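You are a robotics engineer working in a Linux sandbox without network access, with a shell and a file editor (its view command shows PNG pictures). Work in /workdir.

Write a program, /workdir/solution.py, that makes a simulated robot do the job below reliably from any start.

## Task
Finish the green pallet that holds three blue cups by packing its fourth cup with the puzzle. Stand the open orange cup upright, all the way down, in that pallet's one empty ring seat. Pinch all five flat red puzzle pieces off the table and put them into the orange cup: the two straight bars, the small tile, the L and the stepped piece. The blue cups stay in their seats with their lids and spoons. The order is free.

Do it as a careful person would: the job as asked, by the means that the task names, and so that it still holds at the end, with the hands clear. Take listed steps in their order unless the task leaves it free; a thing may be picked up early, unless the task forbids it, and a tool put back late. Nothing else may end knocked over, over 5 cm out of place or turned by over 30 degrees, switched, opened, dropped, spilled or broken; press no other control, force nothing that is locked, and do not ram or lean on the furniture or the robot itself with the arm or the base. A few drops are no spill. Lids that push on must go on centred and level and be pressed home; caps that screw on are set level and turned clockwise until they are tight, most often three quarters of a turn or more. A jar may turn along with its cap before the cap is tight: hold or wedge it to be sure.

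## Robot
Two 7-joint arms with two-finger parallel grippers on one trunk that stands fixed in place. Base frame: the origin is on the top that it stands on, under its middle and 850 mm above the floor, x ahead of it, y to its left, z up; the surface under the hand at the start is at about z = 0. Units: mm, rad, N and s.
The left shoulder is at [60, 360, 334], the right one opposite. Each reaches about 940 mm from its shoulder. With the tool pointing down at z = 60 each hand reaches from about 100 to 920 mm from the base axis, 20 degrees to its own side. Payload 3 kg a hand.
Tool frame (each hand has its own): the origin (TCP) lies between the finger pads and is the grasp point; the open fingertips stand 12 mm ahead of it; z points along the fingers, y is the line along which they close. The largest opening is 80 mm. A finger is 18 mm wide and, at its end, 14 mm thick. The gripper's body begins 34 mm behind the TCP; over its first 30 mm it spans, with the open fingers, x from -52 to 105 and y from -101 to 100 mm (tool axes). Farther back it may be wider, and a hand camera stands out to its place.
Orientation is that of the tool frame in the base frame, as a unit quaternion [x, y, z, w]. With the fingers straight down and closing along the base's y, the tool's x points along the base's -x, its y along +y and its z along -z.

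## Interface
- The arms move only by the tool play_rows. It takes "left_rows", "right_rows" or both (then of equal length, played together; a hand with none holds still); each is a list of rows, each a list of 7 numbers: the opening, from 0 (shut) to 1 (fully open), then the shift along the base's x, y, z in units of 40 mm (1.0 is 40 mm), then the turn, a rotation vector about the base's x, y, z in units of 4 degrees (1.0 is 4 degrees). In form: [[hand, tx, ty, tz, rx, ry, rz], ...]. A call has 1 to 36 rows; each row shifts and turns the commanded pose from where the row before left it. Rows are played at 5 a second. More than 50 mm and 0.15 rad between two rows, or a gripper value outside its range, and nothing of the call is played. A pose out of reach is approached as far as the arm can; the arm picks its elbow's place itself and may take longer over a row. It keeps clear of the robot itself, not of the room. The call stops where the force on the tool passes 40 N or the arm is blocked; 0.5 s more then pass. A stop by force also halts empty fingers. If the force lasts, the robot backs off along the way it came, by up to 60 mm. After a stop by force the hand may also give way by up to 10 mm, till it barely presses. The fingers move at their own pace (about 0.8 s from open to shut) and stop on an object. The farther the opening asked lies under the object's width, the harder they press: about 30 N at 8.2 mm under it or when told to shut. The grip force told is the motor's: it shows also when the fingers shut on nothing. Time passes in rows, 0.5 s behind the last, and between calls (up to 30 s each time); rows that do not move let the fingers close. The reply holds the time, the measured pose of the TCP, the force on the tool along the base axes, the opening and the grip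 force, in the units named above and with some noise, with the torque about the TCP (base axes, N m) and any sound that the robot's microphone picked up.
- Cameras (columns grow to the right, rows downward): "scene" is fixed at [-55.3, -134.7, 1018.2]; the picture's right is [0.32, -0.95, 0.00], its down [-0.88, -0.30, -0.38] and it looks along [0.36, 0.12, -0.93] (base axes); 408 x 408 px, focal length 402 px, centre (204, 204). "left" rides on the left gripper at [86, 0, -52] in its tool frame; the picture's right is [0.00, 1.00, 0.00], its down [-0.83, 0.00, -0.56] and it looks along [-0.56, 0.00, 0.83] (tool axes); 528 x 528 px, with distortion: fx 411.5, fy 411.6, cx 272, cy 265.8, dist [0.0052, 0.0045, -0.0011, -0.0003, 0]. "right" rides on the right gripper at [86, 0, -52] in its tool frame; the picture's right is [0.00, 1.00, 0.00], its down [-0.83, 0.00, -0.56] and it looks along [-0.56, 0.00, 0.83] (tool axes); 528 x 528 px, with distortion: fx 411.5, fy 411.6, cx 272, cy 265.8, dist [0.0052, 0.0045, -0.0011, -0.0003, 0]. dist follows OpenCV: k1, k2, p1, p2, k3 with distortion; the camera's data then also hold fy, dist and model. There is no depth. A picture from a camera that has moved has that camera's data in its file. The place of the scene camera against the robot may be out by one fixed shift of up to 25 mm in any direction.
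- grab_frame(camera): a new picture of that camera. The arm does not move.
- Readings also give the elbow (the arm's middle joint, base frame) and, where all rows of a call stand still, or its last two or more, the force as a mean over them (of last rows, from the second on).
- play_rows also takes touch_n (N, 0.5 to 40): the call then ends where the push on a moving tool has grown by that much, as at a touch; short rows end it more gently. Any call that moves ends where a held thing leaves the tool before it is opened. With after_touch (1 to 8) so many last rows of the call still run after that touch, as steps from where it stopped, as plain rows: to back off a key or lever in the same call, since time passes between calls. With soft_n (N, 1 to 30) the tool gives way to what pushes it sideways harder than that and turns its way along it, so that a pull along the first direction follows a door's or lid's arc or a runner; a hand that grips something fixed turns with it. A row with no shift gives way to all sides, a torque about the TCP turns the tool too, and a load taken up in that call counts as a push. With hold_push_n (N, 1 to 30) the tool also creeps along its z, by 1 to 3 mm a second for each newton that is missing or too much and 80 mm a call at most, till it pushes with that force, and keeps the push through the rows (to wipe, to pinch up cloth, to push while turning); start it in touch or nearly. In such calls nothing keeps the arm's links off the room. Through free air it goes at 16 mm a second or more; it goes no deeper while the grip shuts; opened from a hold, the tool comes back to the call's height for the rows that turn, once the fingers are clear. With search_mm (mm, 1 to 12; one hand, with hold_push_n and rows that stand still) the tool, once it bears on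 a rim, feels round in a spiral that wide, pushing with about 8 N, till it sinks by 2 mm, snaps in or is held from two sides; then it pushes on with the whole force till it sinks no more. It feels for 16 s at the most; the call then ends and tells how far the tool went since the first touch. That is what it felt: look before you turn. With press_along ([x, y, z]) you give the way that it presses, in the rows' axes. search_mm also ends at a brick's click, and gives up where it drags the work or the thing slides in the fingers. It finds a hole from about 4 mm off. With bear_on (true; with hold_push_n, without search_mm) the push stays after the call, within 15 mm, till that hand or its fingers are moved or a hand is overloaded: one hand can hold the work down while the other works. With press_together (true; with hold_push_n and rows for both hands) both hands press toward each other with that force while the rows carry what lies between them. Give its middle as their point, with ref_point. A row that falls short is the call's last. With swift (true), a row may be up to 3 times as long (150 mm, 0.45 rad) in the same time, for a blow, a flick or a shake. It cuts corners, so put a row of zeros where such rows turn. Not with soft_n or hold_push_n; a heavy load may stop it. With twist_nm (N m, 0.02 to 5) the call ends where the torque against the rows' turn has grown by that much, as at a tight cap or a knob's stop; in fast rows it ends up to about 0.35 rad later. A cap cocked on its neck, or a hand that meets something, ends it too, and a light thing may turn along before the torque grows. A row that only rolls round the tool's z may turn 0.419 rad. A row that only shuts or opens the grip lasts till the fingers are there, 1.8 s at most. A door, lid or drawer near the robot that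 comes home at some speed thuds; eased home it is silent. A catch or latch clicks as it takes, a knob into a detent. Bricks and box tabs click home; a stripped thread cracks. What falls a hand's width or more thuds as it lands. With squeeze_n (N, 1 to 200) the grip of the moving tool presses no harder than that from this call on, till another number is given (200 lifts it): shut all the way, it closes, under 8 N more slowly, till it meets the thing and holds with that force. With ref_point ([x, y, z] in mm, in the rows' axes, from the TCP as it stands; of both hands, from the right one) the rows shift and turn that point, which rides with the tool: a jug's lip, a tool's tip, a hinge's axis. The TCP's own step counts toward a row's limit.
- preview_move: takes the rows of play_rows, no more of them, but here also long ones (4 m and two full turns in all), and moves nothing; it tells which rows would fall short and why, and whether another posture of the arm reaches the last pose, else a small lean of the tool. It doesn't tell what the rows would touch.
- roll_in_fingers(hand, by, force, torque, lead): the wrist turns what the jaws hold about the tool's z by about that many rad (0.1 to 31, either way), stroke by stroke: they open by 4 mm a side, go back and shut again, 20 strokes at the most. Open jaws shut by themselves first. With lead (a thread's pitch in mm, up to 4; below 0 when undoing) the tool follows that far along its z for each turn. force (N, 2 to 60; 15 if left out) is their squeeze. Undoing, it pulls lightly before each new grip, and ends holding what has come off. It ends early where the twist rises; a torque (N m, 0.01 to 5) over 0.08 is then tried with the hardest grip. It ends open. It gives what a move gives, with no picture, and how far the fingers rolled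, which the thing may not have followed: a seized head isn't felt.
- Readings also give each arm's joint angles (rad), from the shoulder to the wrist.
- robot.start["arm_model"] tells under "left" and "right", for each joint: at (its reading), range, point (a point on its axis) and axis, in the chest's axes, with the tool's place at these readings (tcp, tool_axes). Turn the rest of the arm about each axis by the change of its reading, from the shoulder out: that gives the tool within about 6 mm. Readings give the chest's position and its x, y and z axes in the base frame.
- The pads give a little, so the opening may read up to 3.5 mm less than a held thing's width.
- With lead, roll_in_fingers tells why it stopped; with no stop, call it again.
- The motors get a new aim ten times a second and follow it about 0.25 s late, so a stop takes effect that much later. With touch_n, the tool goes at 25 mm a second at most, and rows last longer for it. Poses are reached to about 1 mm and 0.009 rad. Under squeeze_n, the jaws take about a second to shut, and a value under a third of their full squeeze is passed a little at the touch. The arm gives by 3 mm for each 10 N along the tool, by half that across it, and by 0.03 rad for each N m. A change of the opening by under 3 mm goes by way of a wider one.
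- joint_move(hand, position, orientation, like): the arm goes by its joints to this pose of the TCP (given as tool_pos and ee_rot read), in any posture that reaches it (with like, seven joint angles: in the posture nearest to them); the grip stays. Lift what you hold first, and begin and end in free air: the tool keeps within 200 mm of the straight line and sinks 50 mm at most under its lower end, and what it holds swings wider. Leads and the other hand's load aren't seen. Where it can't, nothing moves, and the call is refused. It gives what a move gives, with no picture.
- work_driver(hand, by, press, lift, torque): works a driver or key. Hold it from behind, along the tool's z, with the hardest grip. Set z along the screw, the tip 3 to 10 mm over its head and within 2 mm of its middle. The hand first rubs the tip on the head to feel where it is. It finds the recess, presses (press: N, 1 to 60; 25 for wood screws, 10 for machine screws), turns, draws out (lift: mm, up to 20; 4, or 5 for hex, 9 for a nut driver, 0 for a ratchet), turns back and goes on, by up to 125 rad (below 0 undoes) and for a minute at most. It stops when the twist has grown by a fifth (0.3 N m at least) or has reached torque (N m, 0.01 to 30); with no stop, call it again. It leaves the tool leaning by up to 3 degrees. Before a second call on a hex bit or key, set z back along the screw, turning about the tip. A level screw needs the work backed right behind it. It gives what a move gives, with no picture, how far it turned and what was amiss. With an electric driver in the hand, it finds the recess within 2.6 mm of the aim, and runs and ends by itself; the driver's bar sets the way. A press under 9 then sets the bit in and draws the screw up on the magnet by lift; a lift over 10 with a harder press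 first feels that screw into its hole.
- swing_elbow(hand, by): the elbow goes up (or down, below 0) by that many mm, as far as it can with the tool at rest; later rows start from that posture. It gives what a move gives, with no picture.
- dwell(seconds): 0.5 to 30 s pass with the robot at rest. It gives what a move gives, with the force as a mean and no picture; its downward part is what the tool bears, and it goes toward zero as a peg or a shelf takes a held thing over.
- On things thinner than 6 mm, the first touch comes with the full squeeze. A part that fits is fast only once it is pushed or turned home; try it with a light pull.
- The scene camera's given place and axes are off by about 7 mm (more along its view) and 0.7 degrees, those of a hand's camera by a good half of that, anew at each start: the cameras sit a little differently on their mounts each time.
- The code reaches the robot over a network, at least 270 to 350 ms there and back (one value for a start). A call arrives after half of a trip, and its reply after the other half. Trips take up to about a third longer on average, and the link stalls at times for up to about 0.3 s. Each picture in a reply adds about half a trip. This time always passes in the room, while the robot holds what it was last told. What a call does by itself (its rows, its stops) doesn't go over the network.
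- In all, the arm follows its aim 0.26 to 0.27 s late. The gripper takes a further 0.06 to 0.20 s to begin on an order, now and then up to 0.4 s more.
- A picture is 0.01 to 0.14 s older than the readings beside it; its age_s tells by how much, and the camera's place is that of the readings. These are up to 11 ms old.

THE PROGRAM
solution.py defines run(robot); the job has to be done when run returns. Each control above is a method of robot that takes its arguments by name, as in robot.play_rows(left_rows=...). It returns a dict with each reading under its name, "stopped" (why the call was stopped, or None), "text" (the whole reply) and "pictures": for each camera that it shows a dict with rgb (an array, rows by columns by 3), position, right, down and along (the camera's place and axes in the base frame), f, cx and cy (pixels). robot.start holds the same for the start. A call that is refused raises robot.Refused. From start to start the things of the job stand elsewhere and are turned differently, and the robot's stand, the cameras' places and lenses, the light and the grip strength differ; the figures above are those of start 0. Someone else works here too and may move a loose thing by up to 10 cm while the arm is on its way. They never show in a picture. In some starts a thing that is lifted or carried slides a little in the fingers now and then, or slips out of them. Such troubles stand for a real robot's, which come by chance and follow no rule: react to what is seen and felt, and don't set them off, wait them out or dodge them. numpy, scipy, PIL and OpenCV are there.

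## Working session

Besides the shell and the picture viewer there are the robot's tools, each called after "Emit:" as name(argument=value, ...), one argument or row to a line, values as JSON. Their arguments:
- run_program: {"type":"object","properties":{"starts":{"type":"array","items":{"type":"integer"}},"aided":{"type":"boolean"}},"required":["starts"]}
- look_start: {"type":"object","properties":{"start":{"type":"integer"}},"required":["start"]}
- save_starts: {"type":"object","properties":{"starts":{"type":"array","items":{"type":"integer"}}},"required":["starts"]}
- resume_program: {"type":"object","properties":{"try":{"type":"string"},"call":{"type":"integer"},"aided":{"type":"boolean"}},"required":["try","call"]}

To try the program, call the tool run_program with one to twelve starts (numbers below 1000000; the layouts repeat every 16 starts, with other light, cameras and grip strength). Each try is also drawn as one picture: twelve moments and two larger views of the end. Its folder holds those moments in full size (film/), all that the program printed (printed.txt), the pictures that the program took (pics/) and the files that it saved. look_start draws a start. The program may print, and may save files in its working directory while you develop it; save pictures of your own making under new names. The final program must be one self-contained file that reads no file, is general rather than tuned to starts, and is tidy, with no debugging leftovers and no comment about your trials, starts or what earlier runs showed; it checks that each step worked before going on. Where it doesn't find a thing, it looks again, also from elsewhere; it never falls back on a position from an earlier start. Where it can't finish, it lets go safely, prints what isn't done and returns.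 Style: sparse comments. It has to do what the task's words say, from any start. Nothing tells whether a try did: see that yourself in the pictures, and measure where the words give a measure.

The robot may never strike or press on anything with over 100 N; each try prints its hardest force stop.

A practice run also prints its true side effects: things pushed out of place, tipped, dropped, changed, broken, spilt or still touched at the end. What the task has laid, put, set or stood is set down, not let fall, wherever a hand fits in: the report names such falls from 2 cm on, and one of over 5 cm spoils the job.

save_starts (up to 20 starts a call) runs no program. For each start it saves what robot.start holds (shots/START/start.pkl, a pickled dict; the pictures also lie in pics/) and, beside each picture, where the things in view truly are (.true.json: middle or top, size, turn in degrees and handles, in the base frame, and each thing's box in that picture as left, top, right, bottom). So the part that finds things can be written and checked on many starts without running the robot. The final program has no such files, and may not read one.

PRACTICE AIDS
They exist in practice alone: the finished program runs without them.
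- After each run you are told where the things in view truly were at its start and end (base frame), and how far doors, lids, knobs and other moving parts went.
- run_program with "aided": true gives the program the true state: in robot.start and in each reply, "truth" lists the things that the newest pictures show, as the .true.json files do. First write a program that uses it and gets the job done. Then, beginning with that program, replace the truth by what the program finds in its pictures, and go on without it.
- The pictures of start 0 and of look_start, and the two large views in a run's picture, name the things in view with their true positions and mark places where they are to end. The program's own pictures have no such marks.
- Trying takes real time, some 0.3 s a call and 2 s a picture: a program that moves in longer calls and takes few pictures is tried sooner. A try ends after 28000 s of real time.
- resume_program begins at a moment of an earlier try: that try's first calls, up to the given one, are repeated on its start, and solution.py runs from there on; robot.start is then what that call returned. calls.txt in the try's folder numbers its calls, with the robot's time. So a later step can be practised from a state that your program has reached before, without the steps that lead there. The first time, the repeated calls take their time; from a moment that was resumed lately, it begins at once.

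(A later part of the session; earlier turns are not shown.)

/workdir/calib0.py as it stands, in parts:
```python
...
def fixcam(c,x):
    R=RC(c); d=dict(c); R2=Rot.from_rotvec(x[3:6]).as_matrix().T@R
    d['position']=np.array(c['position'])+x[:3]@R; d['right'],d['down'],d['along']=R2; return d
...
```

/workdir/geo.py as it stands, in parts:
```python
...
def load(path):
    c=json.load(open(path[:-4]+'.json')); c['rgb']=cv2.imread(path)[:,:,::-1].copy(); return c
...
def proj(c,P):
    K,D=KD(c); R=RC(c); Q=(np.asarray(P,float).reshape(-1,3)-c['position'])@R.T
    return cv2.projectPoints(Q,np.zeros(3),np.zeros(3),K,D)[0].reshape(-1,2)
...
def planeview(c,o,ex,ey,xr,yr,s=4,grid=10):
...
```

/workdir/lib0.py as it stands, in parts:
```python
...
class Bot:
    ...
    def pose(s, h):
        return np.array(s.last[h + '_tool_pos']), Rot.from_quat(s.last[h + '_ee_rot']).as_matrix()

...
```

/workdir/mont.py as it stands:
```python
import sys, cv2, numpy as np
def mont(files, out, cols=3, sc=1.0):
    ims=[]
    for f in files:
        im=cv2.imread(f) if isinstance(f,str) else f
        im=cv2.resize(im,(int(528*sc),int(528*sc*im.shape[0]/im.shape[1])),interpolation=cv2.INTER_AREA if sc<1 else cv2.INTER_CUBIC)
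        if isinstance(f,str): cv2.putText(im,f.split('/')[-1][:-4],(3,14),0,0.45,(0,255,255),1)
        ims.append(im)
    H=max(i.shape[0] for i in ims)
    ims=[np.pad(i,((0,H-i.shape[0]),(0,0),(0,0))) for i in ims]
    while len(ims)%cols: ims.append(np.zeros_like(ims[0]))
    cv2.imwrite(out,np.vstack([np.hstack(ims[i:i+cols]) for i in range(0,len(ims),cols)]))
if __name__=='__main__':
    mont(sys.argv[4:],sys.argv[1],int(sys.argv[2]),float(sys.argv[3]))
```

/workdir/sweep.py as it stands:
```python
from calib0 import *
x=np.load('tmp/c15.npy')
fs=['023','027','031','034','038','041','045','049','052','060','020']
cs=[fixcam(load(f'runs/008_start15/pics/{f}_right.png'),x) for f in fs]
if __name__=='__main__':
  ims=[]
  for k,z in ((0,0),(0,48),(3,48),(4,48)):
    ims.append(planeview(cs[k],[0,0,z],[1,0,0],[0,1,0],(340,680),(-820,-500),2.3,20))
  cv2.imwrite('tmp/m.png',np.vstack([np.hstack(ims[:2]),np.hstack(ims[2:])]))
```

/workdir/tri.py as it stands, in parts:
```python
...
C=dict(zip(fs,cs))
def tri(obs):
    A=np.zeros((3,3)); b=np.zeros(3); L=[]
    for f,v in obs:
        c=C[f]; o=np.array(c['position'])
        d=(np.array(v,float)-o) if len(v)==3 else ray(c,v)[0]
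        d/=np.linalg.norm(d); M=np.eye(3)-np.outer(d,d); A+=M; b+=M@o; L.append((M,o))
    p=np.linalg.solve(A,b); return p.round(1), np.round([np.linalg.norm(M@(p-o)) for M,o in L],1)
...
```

View /workdir/tmp/m.png

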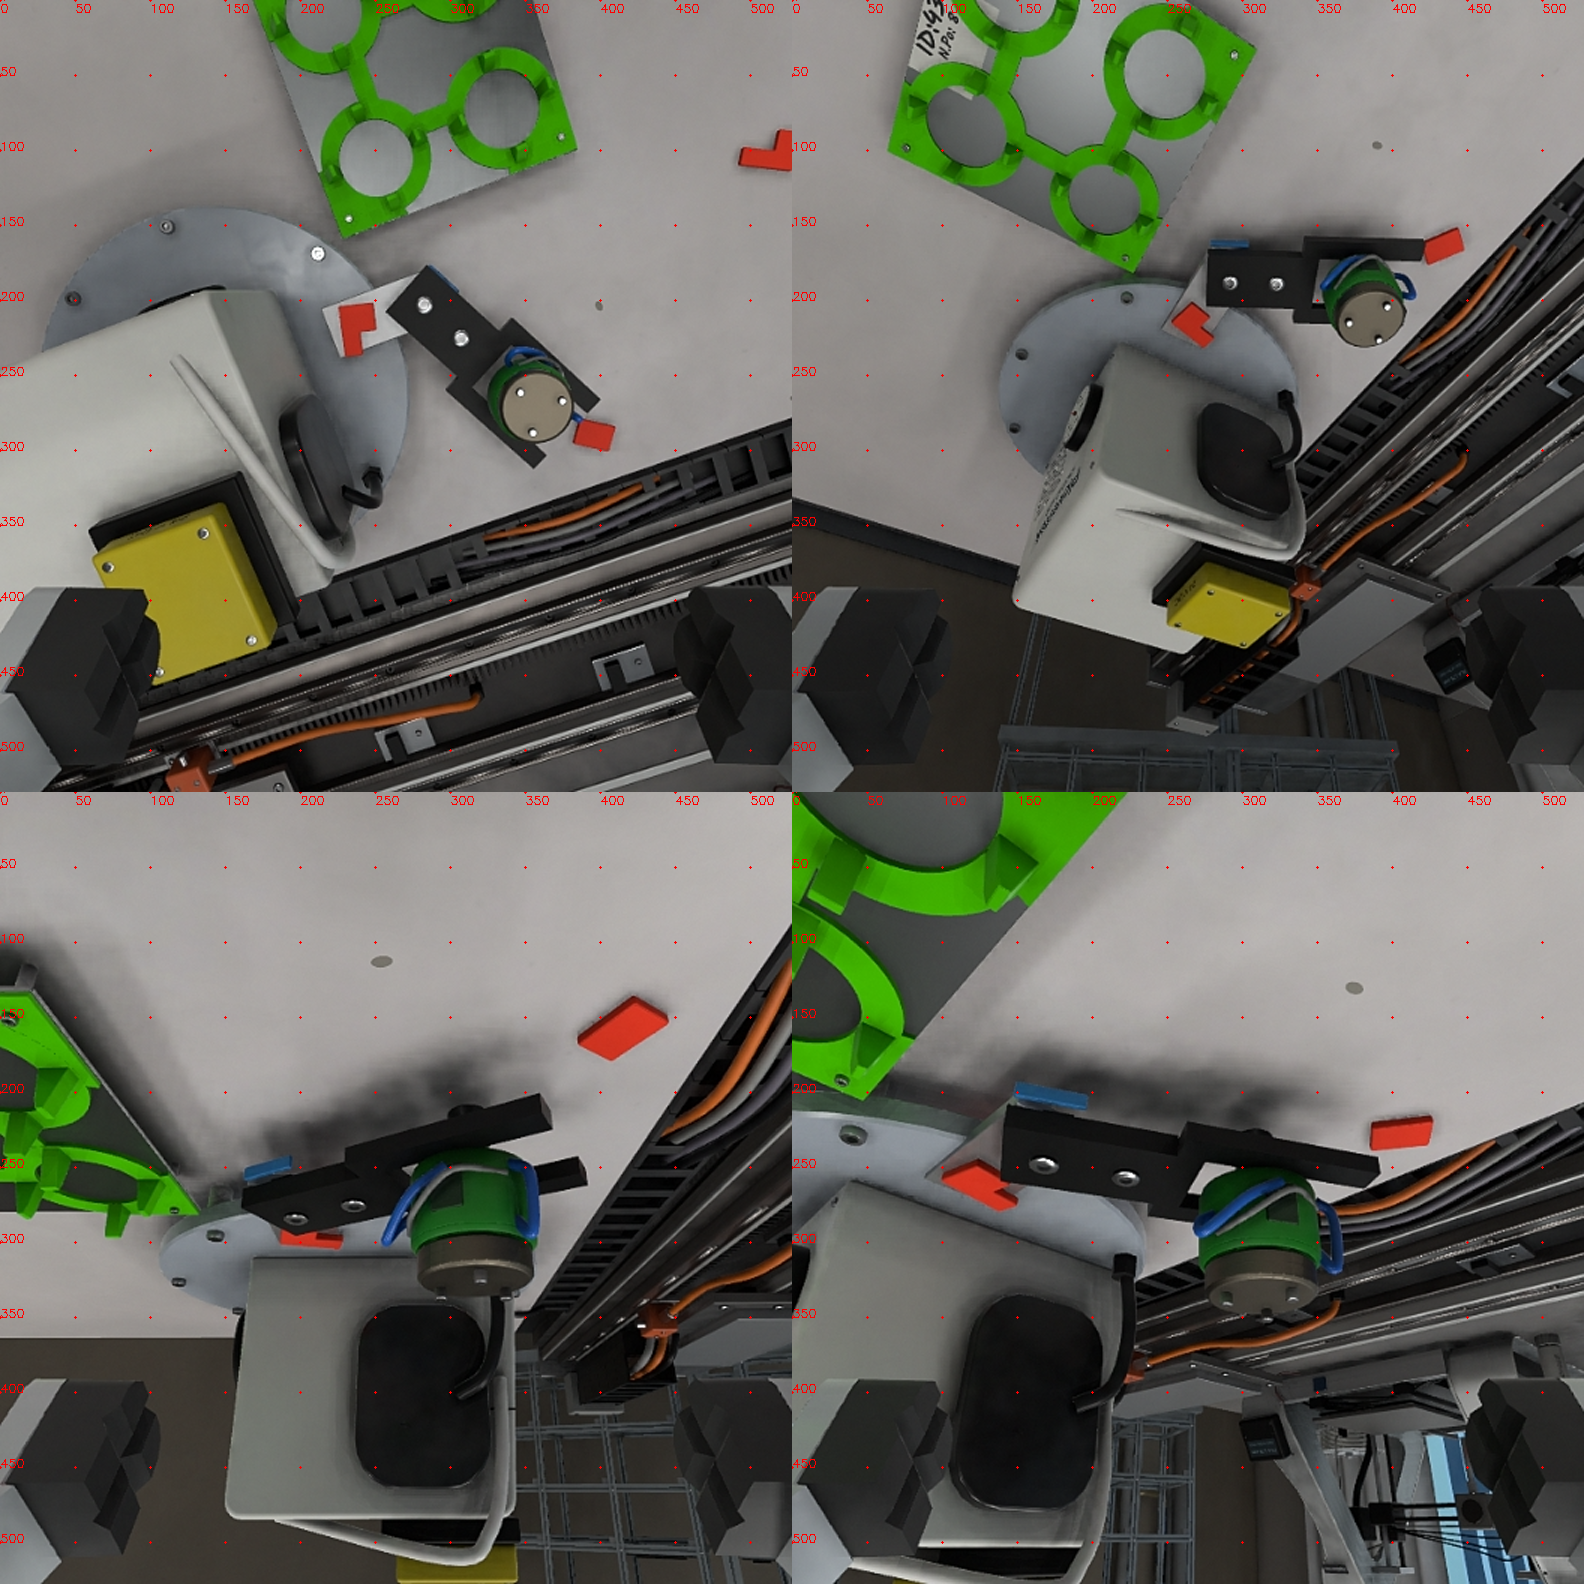

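```bash
cd /workdir; cat > tri2.py <<'EOF'
from tri import *
print('yellow',tri([('027',(150,335)),('031',(271,391))]),tri([('027',(182,425)),('031',(330,408))]))
print('handle',tri([('027',(225,383)),('031',(335,370)),('041',(315,512))]))
print('topleft',tri([('027',(137,193)),('031',(205,315)),('041',(151,483))]))
print('back',tri([('031',(148,402)),('027',(0,252))]))
print('cable',tri([('027',(230,325)),('031',(320,310)),('041',(306,403)),('045',(190,410))]))
print('blue',tri([('041',(163,250)),('045',(149,197)),('031',(279,162))]))
print('hose',tri([('041',(258,300)),('045',(271,290)),('031',(355,195))]),tri([('041',(357,295)),('045',(365,318)),('031',(415,198))]))
for z in (30,35):
  P=hit(C['027'],[(30,220),(50,185),(90,150),(140,137),(200,152),(240,185),(265,230),(272,270),(262,325)],z)
  A=np.c_[2*P[:,:2],np.ones(len(P))]; s=np.linalg.lstsq(A,(P[:,:2]**2).sum(1),rcond=None)[0]; print('plate',s[:2],np.sqrt(s[2]+s[0]**2+s[1]**2))
# rail cross-section by photo-consistency
import itertools
V=[C[k] for k in ('023','027','049','052','020')]+[fixcam(load(f'runs/008_start15/pics/{f}_right.png'),x) for f in ('056','005','016')]
xs=np.arange(630,860,1.); ys=np.arange(-640,-330,3.); out=[]
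for z in np.arange(-80,70,2.):
    X,Y=np.meshgrid(xs,ys); P=np.c_[X.ravel(),Y.ravel(),np.full(X.size,z)]
    prof=[]
    for c in V:
        uv=proj(c,P).reshape(*X.shape,2).astype(np.float32)-0.5
        ok=(uv>0).all(-1)&(uv<527).all(-1)&((uv[...,1]<385)|((uv[...,0]>115)&(uv[...,0]<425)))&(((P-c['position'])@np.array(c['along'])).reshape(X.shape)>0)
        g=cv2.remap(np.log(c['rgb'].mean(2).astype(np.float32)+10),uv[...,0],uv[...,1],cv2.INTER_LINEAR)
        p=(g*ok).sum(0)/np.maximum(ok.sum(0),1); p[ok.sum(0)<8]=np.nan; prof.append(p)
    out.append(np.nanstd(prof,0))
from scipy.ndimage import uniform_filter1d
o=uniform_filter1d(np.nan_to_num(np.array(out),nan=1),9,axis=1)
print([(int(xs[i]),int(-80+2*o[:,i].argmin())) for i in range(0,len(xs),6)])
EOF
python3 tri2.py 2>/dev/null
```

```text
yellow (array([ 477.1, -791.3,  261.2]), array([4.1, 4.1])) (array([ 557.8, -797.6,  254.6]), array([0.9, 0.9]))
handle (array([ 539. , -758.3,  233.1]), array([6.7, 1. , 6.5]))
topleft (array([ 378.1, -773.3,  208.2]), array([1.3, 0.7, 1.5]))
back (array([ 374.6, -876.7,  256. ]), array([13.9, 13.9]))
cable (array([ 528.1, -757.8,  138.5]), array([1.3, 1.4, 0.3, 0.6]))
blue (array([ 402.4, -647.6,   27.2]), array([2.2, 1.5, 0.7]))
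hose (array([ 487.5, -615. ,   83.7]), array([2.3, 2.5, 3.3])) (array([ 550.7, -580.6,   93.7]), array([0.3, 0.5, 0.2]))
plate [ 449.76037213 -851.0189046 ] 159.68656981100372
plate [ 449.43500452 -849.27065387] 158.1526645327195
[(630, 4), (636, -2), (642, -2), (648, 4), (654, 4), (660, -2), (666, -2), (672, -10), (678, -18), (684, -16), (690, -20), (696, -8), (702, -44), (708, -50), (714, 4), (720, 4), (726, 0), (732, 14), (738, 22), (744, 16), (750, 10), (756, 4), (762, -4), (768, 6), (774, 4), (780, 28), (786, 22), (792, 14), (798, -4), (804, -8), (810, -12), (816, -16), (822, -20), (828, 42), (834, -14), (840, -58), (846, 22), (852, 18), (858, 16)]
```

```bash
cd /workdir
cat > t1.py <<'EOF'
from sweep import *
D='runs/008_start15/pics/'
L=lambda f: fixcam(load(D+f+'_right.png'),x)
def pv(c,o,yaw,h,s,g): 
    a=np.radians(yaw); return planeview(c,o,[np.cos(a),np.sin(a),0],[-np.sin(a),np.cos(a),0],(-h,h),(-h,h),s,g)
a=[pv(L('016'),[409,-346,6],63,30,8,5),pv(L('023'),[430,-719,44],166,30,8,5),pv(L('060'),[250,-605,29],0,120,2,20)]
c=load('runs/006_start2/pics/005_left.png'); b=[pv(c,[418.5,-2,79],-152,80,3,10)]
c=load('runs/007_start2/pics/026_right.png'); b.append(pv(c,[418.5,-2,79],-152,80,3,10))
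b.append(pv(L('005'),[288,-92,79],-159,80,3,10))
cv2.imwrite('tmp/m.png',np.vstack([np.hstack(a),np.hstack(b)]))
import pickle,os
for i in sorted(os.listdir('shots'),key=int):
    s=pickle.load(open(f'shots/{i}/start.pkl','rb')); o=''
    for cam in ('right','left'):
        im=s['pictures'][cam]['rgb'].astype(float); r,g,b=im.transpose(2,0,1)
        t=im[(im.max(2)-im.min(2)<0.25*im.max(2))&(g>90)]; t=np.median(t,0)
        m=cv2.erode(((r>1.9*g)&(r>1.9*b)&(r>70)).astype(np.uint8),np.ones((5,5)))>0
        o+=' %s table %s red %s'%(cam[0],t.astype(int),np.median(im[m],0).astype(int) if m.sum()>50 else '')
    if int(i)<16: print(i,o)
EOF
python3 t1.py
```

```text
0  r table [145 136 126] red [172  43  28] l table [193 177 167] red [233  59  37]
1  r table [174 166 157] red [223  60  40] l table [202 181 166] red [252  63  39]
2  r table [167 162 159] red [194  52  37] l table [167 162 159] red 
3  r table [158 154 151] red [194  53  37] l table [152 147 143] red 
4  r table [163 153 150] red [196  50  34] l table [167 161 160] red 
5  r table [151 150 149] red [184  50  36] l table [127 130 136] red 
6  r table [134 130 125] red [161  41  27] l table [165 163 158] red [235  65  43]
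7  r table [182 178 180] red [218  60  44] l table [120 119 119] red 
8  r table [142 141 145] red [171  46  34] l table [145 153 163] red 
9  r table [221 213 216] red [255  75  56] l table [196 194 195] red [252  74  56]
10  r table [157 150 145] red [205  53  35] l table [151 142 132] red 
11  r table [170 168 168] red [218  60  41] l table [172 169 168] red [222  62  44]
12  r table [179 163 154] red [222  55  36] l table [185 171 164] red [235  62  42]
13  r table [164 167 168] red [203  57  43] l table [171 169 166] red [221  59  39]
14  r table [173 164 159] red [206  56  40] l table [163 155 153] red 
15  r table [182 179 177] red [223  59  41] l table [175 171 168] red [217  59  40]
```

View /workdir/tmp/m.png

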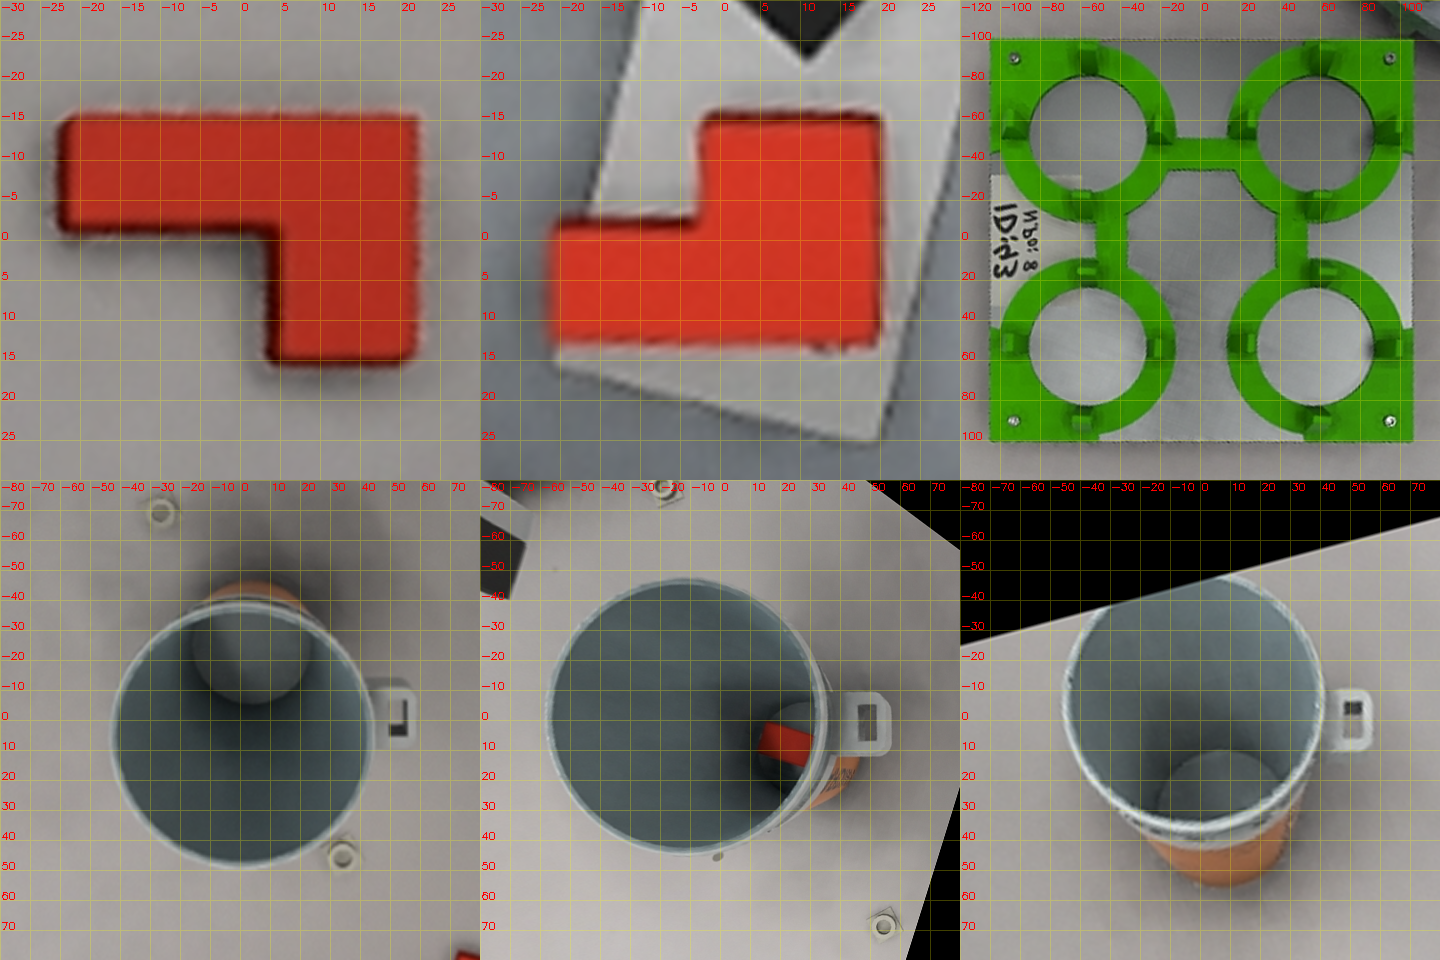

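```bash
cd /workdir && ls -la && cat geo.py lib0.py mk.sh
```

```text
total 96
drwxr-xr-x  7 agent agent 4096 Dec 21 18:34 .
drwxr-xr-x 22 root  root  4096 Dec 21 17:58 ..
-rw-r--r--  1 agent agent 1669 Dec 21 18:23 calib0.py
-rw-r--r--  1 agent agent 1273 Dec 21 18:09 e1.py
-rw-r--r--  1 agent agent 1959 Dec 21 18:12 e2.py
-rw-r--r--  1 agent agent 1925 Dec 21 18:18 e3.py
-rw-r--r--  1 agent agent 1801 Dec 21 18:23 e4.py
-rw-r--r--  1 agent agent 1737 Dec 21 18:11 geo.py
-rw-r--r--  1 agent agent 1412 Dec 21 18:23 kin0.py
-rw-r--r--  1 agent agent 2070 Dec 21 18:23 lib0.py
-rwxr-xr-x  1 agent agent   44 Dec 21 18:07 mk.sh
-rw-r--r--  1 agent agent  749 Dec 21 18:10 mont.py
drwxr-xr-x  2 agent agent 4096 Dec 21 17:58 pics
-rw-r--r--  1 agent agent  757 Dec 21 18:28 pvsum.py
drwxr-xr-x 10 agent agent 4096 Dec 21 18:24 runs
drwxr-xr-x 30 agent agent 4096 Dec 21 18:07 shots
-rw-r--r--  1 agent agent 3871 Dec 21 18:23 solution.py
drwxr-xr-x  3 agent agent 4096 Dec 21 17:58 start0
-rw-r--r--  1 agent agent  430 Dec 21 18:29 sweep.py
-rw-r--r--  1 agent agent 1159 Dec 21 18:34 t1.py
drwxr-xr-x  2 agent agent 4096 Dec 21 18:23 tmp
-rw-r--r--  1 agent agent 1662 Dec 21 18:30 tri.py
-rw-r--r--  1 agent agent 1928 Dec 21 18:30 tri2.py
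import json, cv2, numpy as np
def load(path):
    c=json.load(open(path[:-4]+'.json')); c['rgb']=cv2.imread(path)[:,:,::-1].copy(); return c
def KD(c):
    return np.array([[c['f'],0,c['cx']],[0,c.get('fy',c['f']),c['cy']],[0,0,1.]]), np.array(c.get('dist',[0]*5),float)
def RC(c):
    R=np.array([c['right'],c['down'],c['along']],float); u,s,v=np.linalg.svd(R); return u@v
def proj(c,P):
    K,D=KD(c); R=RC(c); Q=(np.asarray(P,float).reshape(-1,3)-c['position'])@R.T
    return cv2.projectPoints(Q,np.zeros(3),np.zeros(3),K,D)[0].reshape(-1,2)
def ray(c,uv):
    K,D=KD(c); n=cv2.undistortPoints(np.asarray(uv,float).reshape(-1,1,2),K,D).reshape(-1,2)
    return np.c_[n,np.ones(len(n))]@RC(c)
def hit(c,uv,z):
    d=ray(c,uv); p=np.array(c['position']); return p+d*((z-p[2])/d[:,2])[:,None]
def planeview(c,o,ex,ey,xr,yr,s=4,grid=10):
    xs=np.arange(xr[0],xr[1],1/s); ys=np.arange(yr[0],yr[1],1/s)
    X,Y=np.meshgrid(xs,ys); P=np.array(o,float)+X[...,None]*np.array(ex)+Y[...,None]*np.array(ey)
    uv=proj(c,P).reshape(*X.shape,2).astype(np.float32)-0.5
    im=cv2.remap(c['rgb'][:,:,::-1].copy(),uv[...,0],uv[...,1],cv2.INTER_CUBIC)
    if grid:
        ov=im.copy()
        for x in range(int(np.ceil(xr[0]/grid))*grid,int(xr[1]),grid):
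            u=int((x-xr[0])*s); cv2.line(ov,(u,0),(u,len(ys)),(0,255,255),1); cv2.putText(im,str(x),(u+1,10),0,0.35,(0,0,255),1); cv2.putText(ov,str(x),(u+1,10),0,0.35,(0,0,255),1)
        for y in range(int(np.ceil(yr[0]/grid))*grid,int(yr[1]),grid):
            v=int((y-yr[0])*s); cv2.line(ov,(0,v),(len(xs),v),(0,255,255),1); cv2.putText(im,str(y),(1,v-1),0,0.35,(0,0,255),1); cv2.putText(ov,str(y),(1,v-1),0,0.35,(0,0,255),1)
        im=cv2.addWeighted(im,0.75,ov,0.25,0)
    return im
import time, pickle
import numpy as np
from scipy.spatial.transform import Rotation as Rot

CAM_T = np.array([86., 0, -52])
CAM_R = np.array([[0, 1, 0], [-0.8267, 0, -0.5626], [-0.5626, 0, 0.8267]]).T


def down(yaw_deg):
    return Rot.from_euler('z', yaw_deg, degrees=True).as_matrix() @ np.diag([-1., 1, -1])


class Bot:
    def __init__(s, robot):
        s.r = robot
        s.last = robot.start
        s.open = {'left': 1.0, 'right': 1.0}

    def pose(s, h):
        return np.array(s.last[h + '_tool_pos']), Rot.from_quat(s.last[h + '_ee_rot']).as_matrix()

    def play(s, h, rows, **kw):
        t = time.time()
        s.last = s.r.play_rows(**{h + '_rows': rows}, **kw)
        LOG('  play', h, len(rows), 'rt %.1f' % (time.time() - t), 't', s.last['time_s'], list(s.last['pictures']), s.last['stopped'], s.last[h + '_tool_pos'], s.last[h + '_contact_force'], s.last[h + '_finger_gap'])
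        return s.last

    def move(s, h, p, R=None, op=None, step=40, **kw):
        if op is not None:
            s.open[h] = op
        p0, R0 = s.pose(h)
        R = R0 if R is None else R
        d = np.asarray(p, float) - p0
        w = Rot.from_matrix(R @ R0.T).as_rotvec()
        n = int(max(1, np.ceil(np.linalg.norm(d) / step), np.ceil(np.linalg.norm(w) / 0.14)))
        rows = [[s.open[h], *(d / n / 40), *(np.degrees(w) / n / 4)]] * n
        rows = [[float(v) for v in r] for r in rows]
        for i in range(0, n, 36):
            s.play(h, rows[i:i + 36], **kw)
            if s.last['stopped']:
                break
        return s.last

    def look(s, h, target, dist, yaw, elev):
        # camera looks at target from azimuth yaw, elev degrees below the horizontal
        R = Rot.from_euler('z', yaw, degrees=True).as_matrix() @ Rot.from_euler('y', elev - 55.76, degrees=True).as_matrix() @ np.diag([-1., 1, -1])
        a = R @ CAM_R[:, 2]
        p = np.asarray(target, float) - a * dist - R @ CAM_T
        LOG('look', np.round(p))
        return s.move(h, p, R)


def LOG(*a):
    with open('log.txt', 'a') as f:
        print(*a, file=f)
#!/bin/bash
cat "$@" > /workdir/solution.py
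```

```bash
cd /workdir && cat calib0.py && cat kin0.py && ls runs && ls runs/008_start15 runs/008_start15/pics | head -80 && ls shots shots/0 shots/0/pics
```

```text
from geo import *
from scipy.optimize import least_squares
from scipy.spatial.transform import Rotation as Rot
import glob
def blobs(c):
    im=c['rgb'].astype(float); r,g,b=im.transpose(2,0,1)
    m=((r>1.9*g)&(r>1.9*b)&(r>70)).astype(np.uint8)
    n,l,st,ce=cv2.connectedComponentsWithStats(m)
    return [ce[i]+0.5 for i in range(1,n) if st[i,4]>60 and st[i,0]>1 and st[i,1]>1 and st[i,0]+st[i,2]<527 and st[i,1]+st[i,3]<385]
def fixcam(c,x):
    R=RC(c); d=dict(c); R2=Rot.from_rotvec(x[3:6]).as_matrix().T@R
    d['position']=np.array(c['position'])+x[:3]@R; d['right'],d['down'],d['along']=R2; return d
def calib(files,pts):
    cs=[load(f) for f in files]; obs=[]
    for c in cs:
        for uv in blobs(c):
            h=hit(c,uv,3)[0]; d=np.linalg.norm(np.array(pts)[:,:2]-h[:2],axis=1)
            if d.min()<18: obs.append((c,uv,d.argmin()))
    def res(x):
        P=np.c_[x[6:].reshape(-1,2),np.full(len(pts),3)]
        return np.r_[np.concatenate([proj(fixcam(c,x),P[k])[0]-uv for c,uv,k in obs])/0.4,x[:3]/3,x[3:6]/0.006]
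    o=least_squares(res,np.r_[np.zeros(6),np.array(pts)[:,:2].ravel()],loss='soft_l1')
    print(len(obs),'obs',o.x[:3].round(2),np.degrees(o.x[3:6]).round(2),o.x[6:].reshape(-1,2).round(1).tolist(),'rms',np.sqrt(np.mean((o.fun[:-6]*0.4)**2)).round(2), 'sd',np.sqrt(np.diag(np.linalg.inv(o.jac.T@o.jac)))[:3].round(2))
    return o.x[:6]
if __name__=='__main__':
    x=calib(sorted(glob.glob('runs/008_start15/pics/*right.png')),[(409,-346),(576,-265),(470,-307)]); np.save('tmp/c15.npy',x)
    x=calib(sorted(glob.glob('runs/008_start11/pics/*right.png')),[(509,-158),(255,-285),(420,-249),(556,-374)]); np.save('tmp/c11.npy',x)
import numpy as np
from scipy.spatial.transform import Rotation as Rot

def spin(axis, ang):
    return Rot.from_rotvec(np.multiply.outer(ang, axis)).as_matrix()

def unit(v):
    v = np.asarray(v, float)
    return v / np.linalg.norm(v, axis=-1, keepdims=True)

class Chain:
    def __init__(s, m, chest):
        s.at = np.array(m['at']); s.lo, s.hi = np.array(m['range']).T
        s.pt = np.array(m['point']) + chest; s.ax = unit(m['axis'])
        s.tcp = np.array(m['tcp']) + chest; s.R0 = Rot.from_matrix(np.array(m['tool_axes']).T).as_matrix()
    def fk(s, q):
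        R = np.eye(3); t = np.zeros(3); P = []; A = []
        for i in range(7):
            P.append(R @ s.pt[i] + t); A.append(R @ s.ax[i])
            Ri = spin(s.ax[i], q[i] - s.at[i])
            t = t + R @ (s.pt[i] - Ri @ s.pt[i]); R = R @ Ri
        return R @ s.tcp + t, R @ s.R0, np.array(P), np.array(A)
    def ik(s, p, R, q, fix=None, it=60):
        q = np.array(q, float)
        free = [i for i in range(7) if i != fix]
        for _ in range(it):
            p1, R1, P, A = s.fk(q)
            e = np.r_[(p - p1) / 300, Rot.from_matrix(R @ R1.T).as_rotvec()]
            if np.abs(e).max() < 1e-4: return q
            J = np.vstack([np.cross(A, p1 - P).T / 300, A.T])[:, free]
            d = J.T @ np.linalg.solve(J @ J.T + 1e-4 * np.eye(6), e)
            q[free] += d * min(1, 0.4 / np.abs(d).max())
        return None
002_start1
003_start15
005_start2
006_start2
007_start2
008_start11
008_start15
009_start8
runs/008_start15:
calls.txt
film
film.png
pics
printed.txt
solution.py

runs/008_start15/pics:
000_left.json
000_left.png
000_right.json
000_right.png
000_scene.json
000_scene.png
005_right.json
005_right.png
009_right.json
009_right.png
012_right.json
012_right.png
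016_right.json
016_right.png
020_right.json
020_right.png
023_right.json
023_right.png
027_right.json
027_right.png
031_right.json
031_right.png
034_right.json
034_right.png
038_right.json
038_right.png
041_right.json
041_right.png
045_right.json
045_right.png
049_right.json
049_right.png
052_right.json
052_right.png
056_right.json
056_right.png
060_right.json
060_right.png
082_left.json
082_left.png
086_left.json
086_left.png
089_left.json
089_left.png
095_left.json
095_left.png
107_scene.json
107_scene.png
shots:
0
1
10
1003
1007
11
12
13
14
15
16
2
27
3
31
36
4
43
47
5
5000
5001
6
7
8
9
999983
999995

shots/0:
pics
start.pkl

shots/0/pics:
000_left.json
000_left.png
000_left.true.json
000_right.json
000_right.png
000_right.true.json
000_scene.json
000_scene.png
000_scene.true.json
```

View /workdir/start0/pics/000_scene.png

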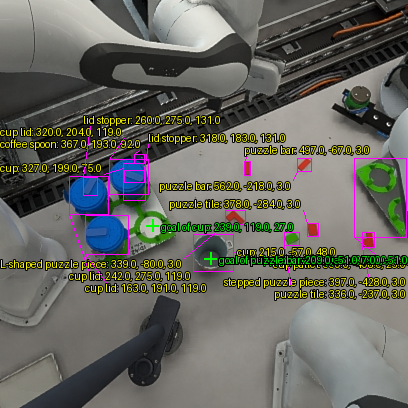

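```bash
cd /workdir && cat e4.py && cat runs/008_start15/calls.txt | head -70 && python3 -c "
import json
d=json.load(open('shots/15/pics/000_scene.true.json'))
print(json.dumps(d)[:5000])
"; python3 mont.py tmp/m.png 4 0.75 $(ls runs/008_start15/pics/0[0-6]*_right.png | tail -16)
```

```text
def run(robot):
    b = Bot(robot)
    def pv(h, p, yaw, laz, lean, y0, via):
        p = np.array([*p, 13.])
        p0, R0 = b.pose(h)
        ax = np.array([-np.sin(np.radians(laz)), np.cos(np.radians(laz)), 0])
        T = Rot.from_rotvec(ax * np.radians(lean)).as_matrix()
        hov = p + T[:, 2] * 60
        rows = [[1, *((via - p0) / 40), 0, 0, (yaw - y0) / 4], [1, 0, 0, 0, *(ax * lean / 4)], [1, *((hov - via) / 40), 0, 0, 0], [1, *((p - hov) / 40), 0, 0, 0]]
        t = time.time()
        x = robot.preview_move(**{h + '_rows': [[float(v) for v in r] for r in rows]})['text']
        LOG('PV|%s|%d,%d|%d|%d|%d|%.1f|%s' % (h, p[0], p[1], yaw, laz, lean, time.time() - t, x))
    b.move('left', [300, 400, 450], down(0))
    b.move('right', [420, -360, 250], down(0))
    for p in [(198, -333), (203, -235), (248, -298), (285, -359), (244, -458), (110, -195), (316, -359)]:
        az = np.degrees(np.arctan2(p[1] + 360, p[0] - 60))
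        via = np.array([60 + 380 * np.cos(np.radians(az)), -360 + 380 * np.sin(np.radians(az)), 130])
        for lean in (0, 15, 30):
            for yaw in (-90, -45, 0, 45, 90, 135, 180):
                pv('right', p, az + yaw, az, lean, 0, via)
    b.move('right', [350, -600, 480], down(-45))
    b.move('right', [60, -760, 480], down(-90))
    LOG(b.last['text'])
    b.move('left', [350, -100, 250], down(-60))
    robot.grab_frame(camera='scene')
    for p in [(198, -333), (195, -303), (110, -195), (203, -235), (248, -298), (285, -359), (244, -458)]:
        az = np.degrees(np.arctan2(p[1] + 360, p[0] - 60))
        via = np.array([p[0] + 100, p[1] + 100, 150.])
        for laz, lean in ((0, 0), (az, 20), (100, 20)):
            for yaw in (-270, -225, -180, -135, -90, -45, 0, 30):
                pv('left', p, yaw, laz, lean, -60, via)
1 3.5 s play_rows
2 5.8 s play_rows
3 6.9 s play_rows
4 7.3 s grab_frame
5 10.1 s play_rows
6 11.2 s play_rows
7 11.5 s grab_frame
8 14.3 s play_rows
9 15.4 s play_rows
10 15.8 s grab_frame
11 19.3 s play_rows
12 20.4 s play_rows
13 20.8 s grab_frame
14 23.9 s play_rows
15 25.0 s play_rows
16 25.4 s grab_frame
17 28.3 s play_rows
18 29.4 s play_rows
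19 29.8 s grab_frame
20 31.7 s play_rows
21 32.8 s play_rows
22 33.4 s grab_frame
23 35.9 s play_rows
24 37.0 s play_rows
25 37.4 s grab_frame
26 39.7 s play_rows
27 40.8 s play_rows
28 41.2 s grab_frame
29 43.1 s play_rows
30 44.2 s play_rows
31 44.5 s grab_frame
32 46.7 s play_rows
33 47.8 s play_rows
34 48.1 s grab_frame
35 51.0 s play_rows
36 52.1 s play_rows
37 52.6 s grab_frame
38 55.3 s play_rows
39 56.4 s play_rows
40 56.8 s grab_frame
41 59.2 s play_rows
42 60.4 s play_rows
43 60.7 s grab_frame
44 63.0 s play_rows
45 64.1 s play_rows
46 64.5 s grab_frame
47 68.4 s play_rows
48 69.6 s play_rows
49 70.0 s grab_frame
50 73.1 s play_rows
51 73.5 s preview_move
52 73.9 s preview_move
53 74.3 s preview_move
54 74.7 s preview_move
55 75.1 s preview_move
56 75.4 s preview_move
57 75.8 s preview_move
58 76.2 s preview_move
59 76.6 s preview_move
60 77.0 s preview_move
61 77.4 s preview_move
62 77.8 s preview_move
63 78.1 s preview_move
64 78.5 s preview_move
65 78.8 s preview_move
66 81.5 s play_rows
67 82.8 s play_rows
68 83.8 s play_rows
69 84.2 s grab_frame
70 86.5 s play_rows
{"time_s": 0.0, "things": [{"name": "cup", "centre": [280.0, -95.0, 48.0], "size": [99.0, 82.0, 95.0], "yaw": -159.0, "tilt": 0, "foot_top_z": [0.0, 95.0], "box": [174, 150, 205, 180]}, {"name": "loaded pallet front right seat", "top": [453.0, 71.0, 27.0], "size": [59.0, 59.0], "yaw": -90.0}, {"name": "L-shaped puzzle piece", "centre": [409.0, -346.0, 3.0], "size": [45.0, 31.0, 6.0], "yaw": 63.0, "tilt": 0, "foot_top_z": [0.0, 6.0], "box": [184, 244, 197, 259]}, {"name": "stepped puzzle piece", "centre": [430.0, -719.0, 41.0], "size": [42.0, 29.0, 6.0], "yaw": 166.0, "tilt": 0, "foot_top_z": [38.0, 44.0], "box": [125, 359, 139, 377]}, {"name": "puzzle tile", "centre": [594.0, -556.0, 3.0], "size":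 [34.0, 24.0, 6.0], "yaw": 57.0, "tilt": 0, "foot_top_z": [0.0, 6.0], "box": [204, 334, 218, 347]}, {"name": "puzzle bar", "centre": [576.0, -265.0, 3.0], "size": [43.0, 17.0, 6.0], "yaw": -92.0, "tilt": 0, "foot_top_z": [0.0, 6.0], "box": [241, 246, 251, 259]}, {"name": "puzzle bar", "centre": [470.0, -307.0, 3.0], "size": [43.0, 17.0, 6.0], "yaw": 24.0, "tilt": 0, "foot_top_z": [0.0, 6.0], "box": [205, 246, 218, 252]}, {"name": "lid stopper", "centre": [555.0, 60.0, 131.0], "handles": [[541.0, 48.0, 131.0]], "moves": "turns", "axis": [0.0, 0.0, 1.0], "pivot": [567.0, 72.0, 131.0], "now": 0.0, "shut_open": [0.0, 80.0]}, {"name": "coffee spoon", "centre": [596.0, 33.0, 92.0], "size": [113.0, 30.0, 19.0], "yaw": -66.0, "tilt": 90, "foot_top_z": [36.0, 149.0], "box": [287, 162, 300, 174]}, {"name": "cup lid", "centre": [570.0, 74.0, 119.0], "size": [91.0, 98.0, 20.0], "yaw": -54.0, "tilt": 0, "foot_top_z": [109.0, 129.0], "box": [276, 140, 306, 163]}, {"name": "cup", "centre": [572.0, 65.0, 75.0], "size": [99.0, 82.0, 95.0], "yaw": -54.0, "tilt": 0, "foot_top_z": [27.0, 123.0], "box": [277, 159, 297, 172]}, {"name": "cup lid", "centre": [565.0, 179.0, 119.0], "size": [91.0, 94.0, 20.0], "yaw": 74.0, "tilt": 0, "foot_top_z": [109.0, 129.0], "box": [289, 123, 314, 140]}, {"name": "cup lid", "centre": [451.0, 175.0, 119.0], "size": [91.0, 98.0, 20.0], "yaw": 141.0, "tilt": 0, "foot_top_z": [109.0, 129.0], "box": [258, 102, 285, 127]}, {"name": "lid stopper", "centre": [459.0, 194.0, 131.0], "handles": [[467.0, 211.0, 131.0]], "moves": "turns", "axis": [0.0, 0.0, 1.0], "pivot": [453.0, 178.0, 131.0], "now": 0.0, "shut_open": [0.0, 80.0], "box": [272, 104, 282, 111]}, {"name": "cup", "centre": [569.0, 186.0, 75.0], "size": [99.0, 82.0, 95.0], "yaw": 74.0, "tilt": 0, "foot_top_z":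 [27.0, 123.0]}, {"name": "suction tool", "centre": [524.0, -608.0, 60.0], "size": [81.0, 66.0, 92.0], "yaw": -152.0, "tilt": 0, "foot_top_z": [14.0, 106.0], "box": [167, 334, 195, 361]}]}
```

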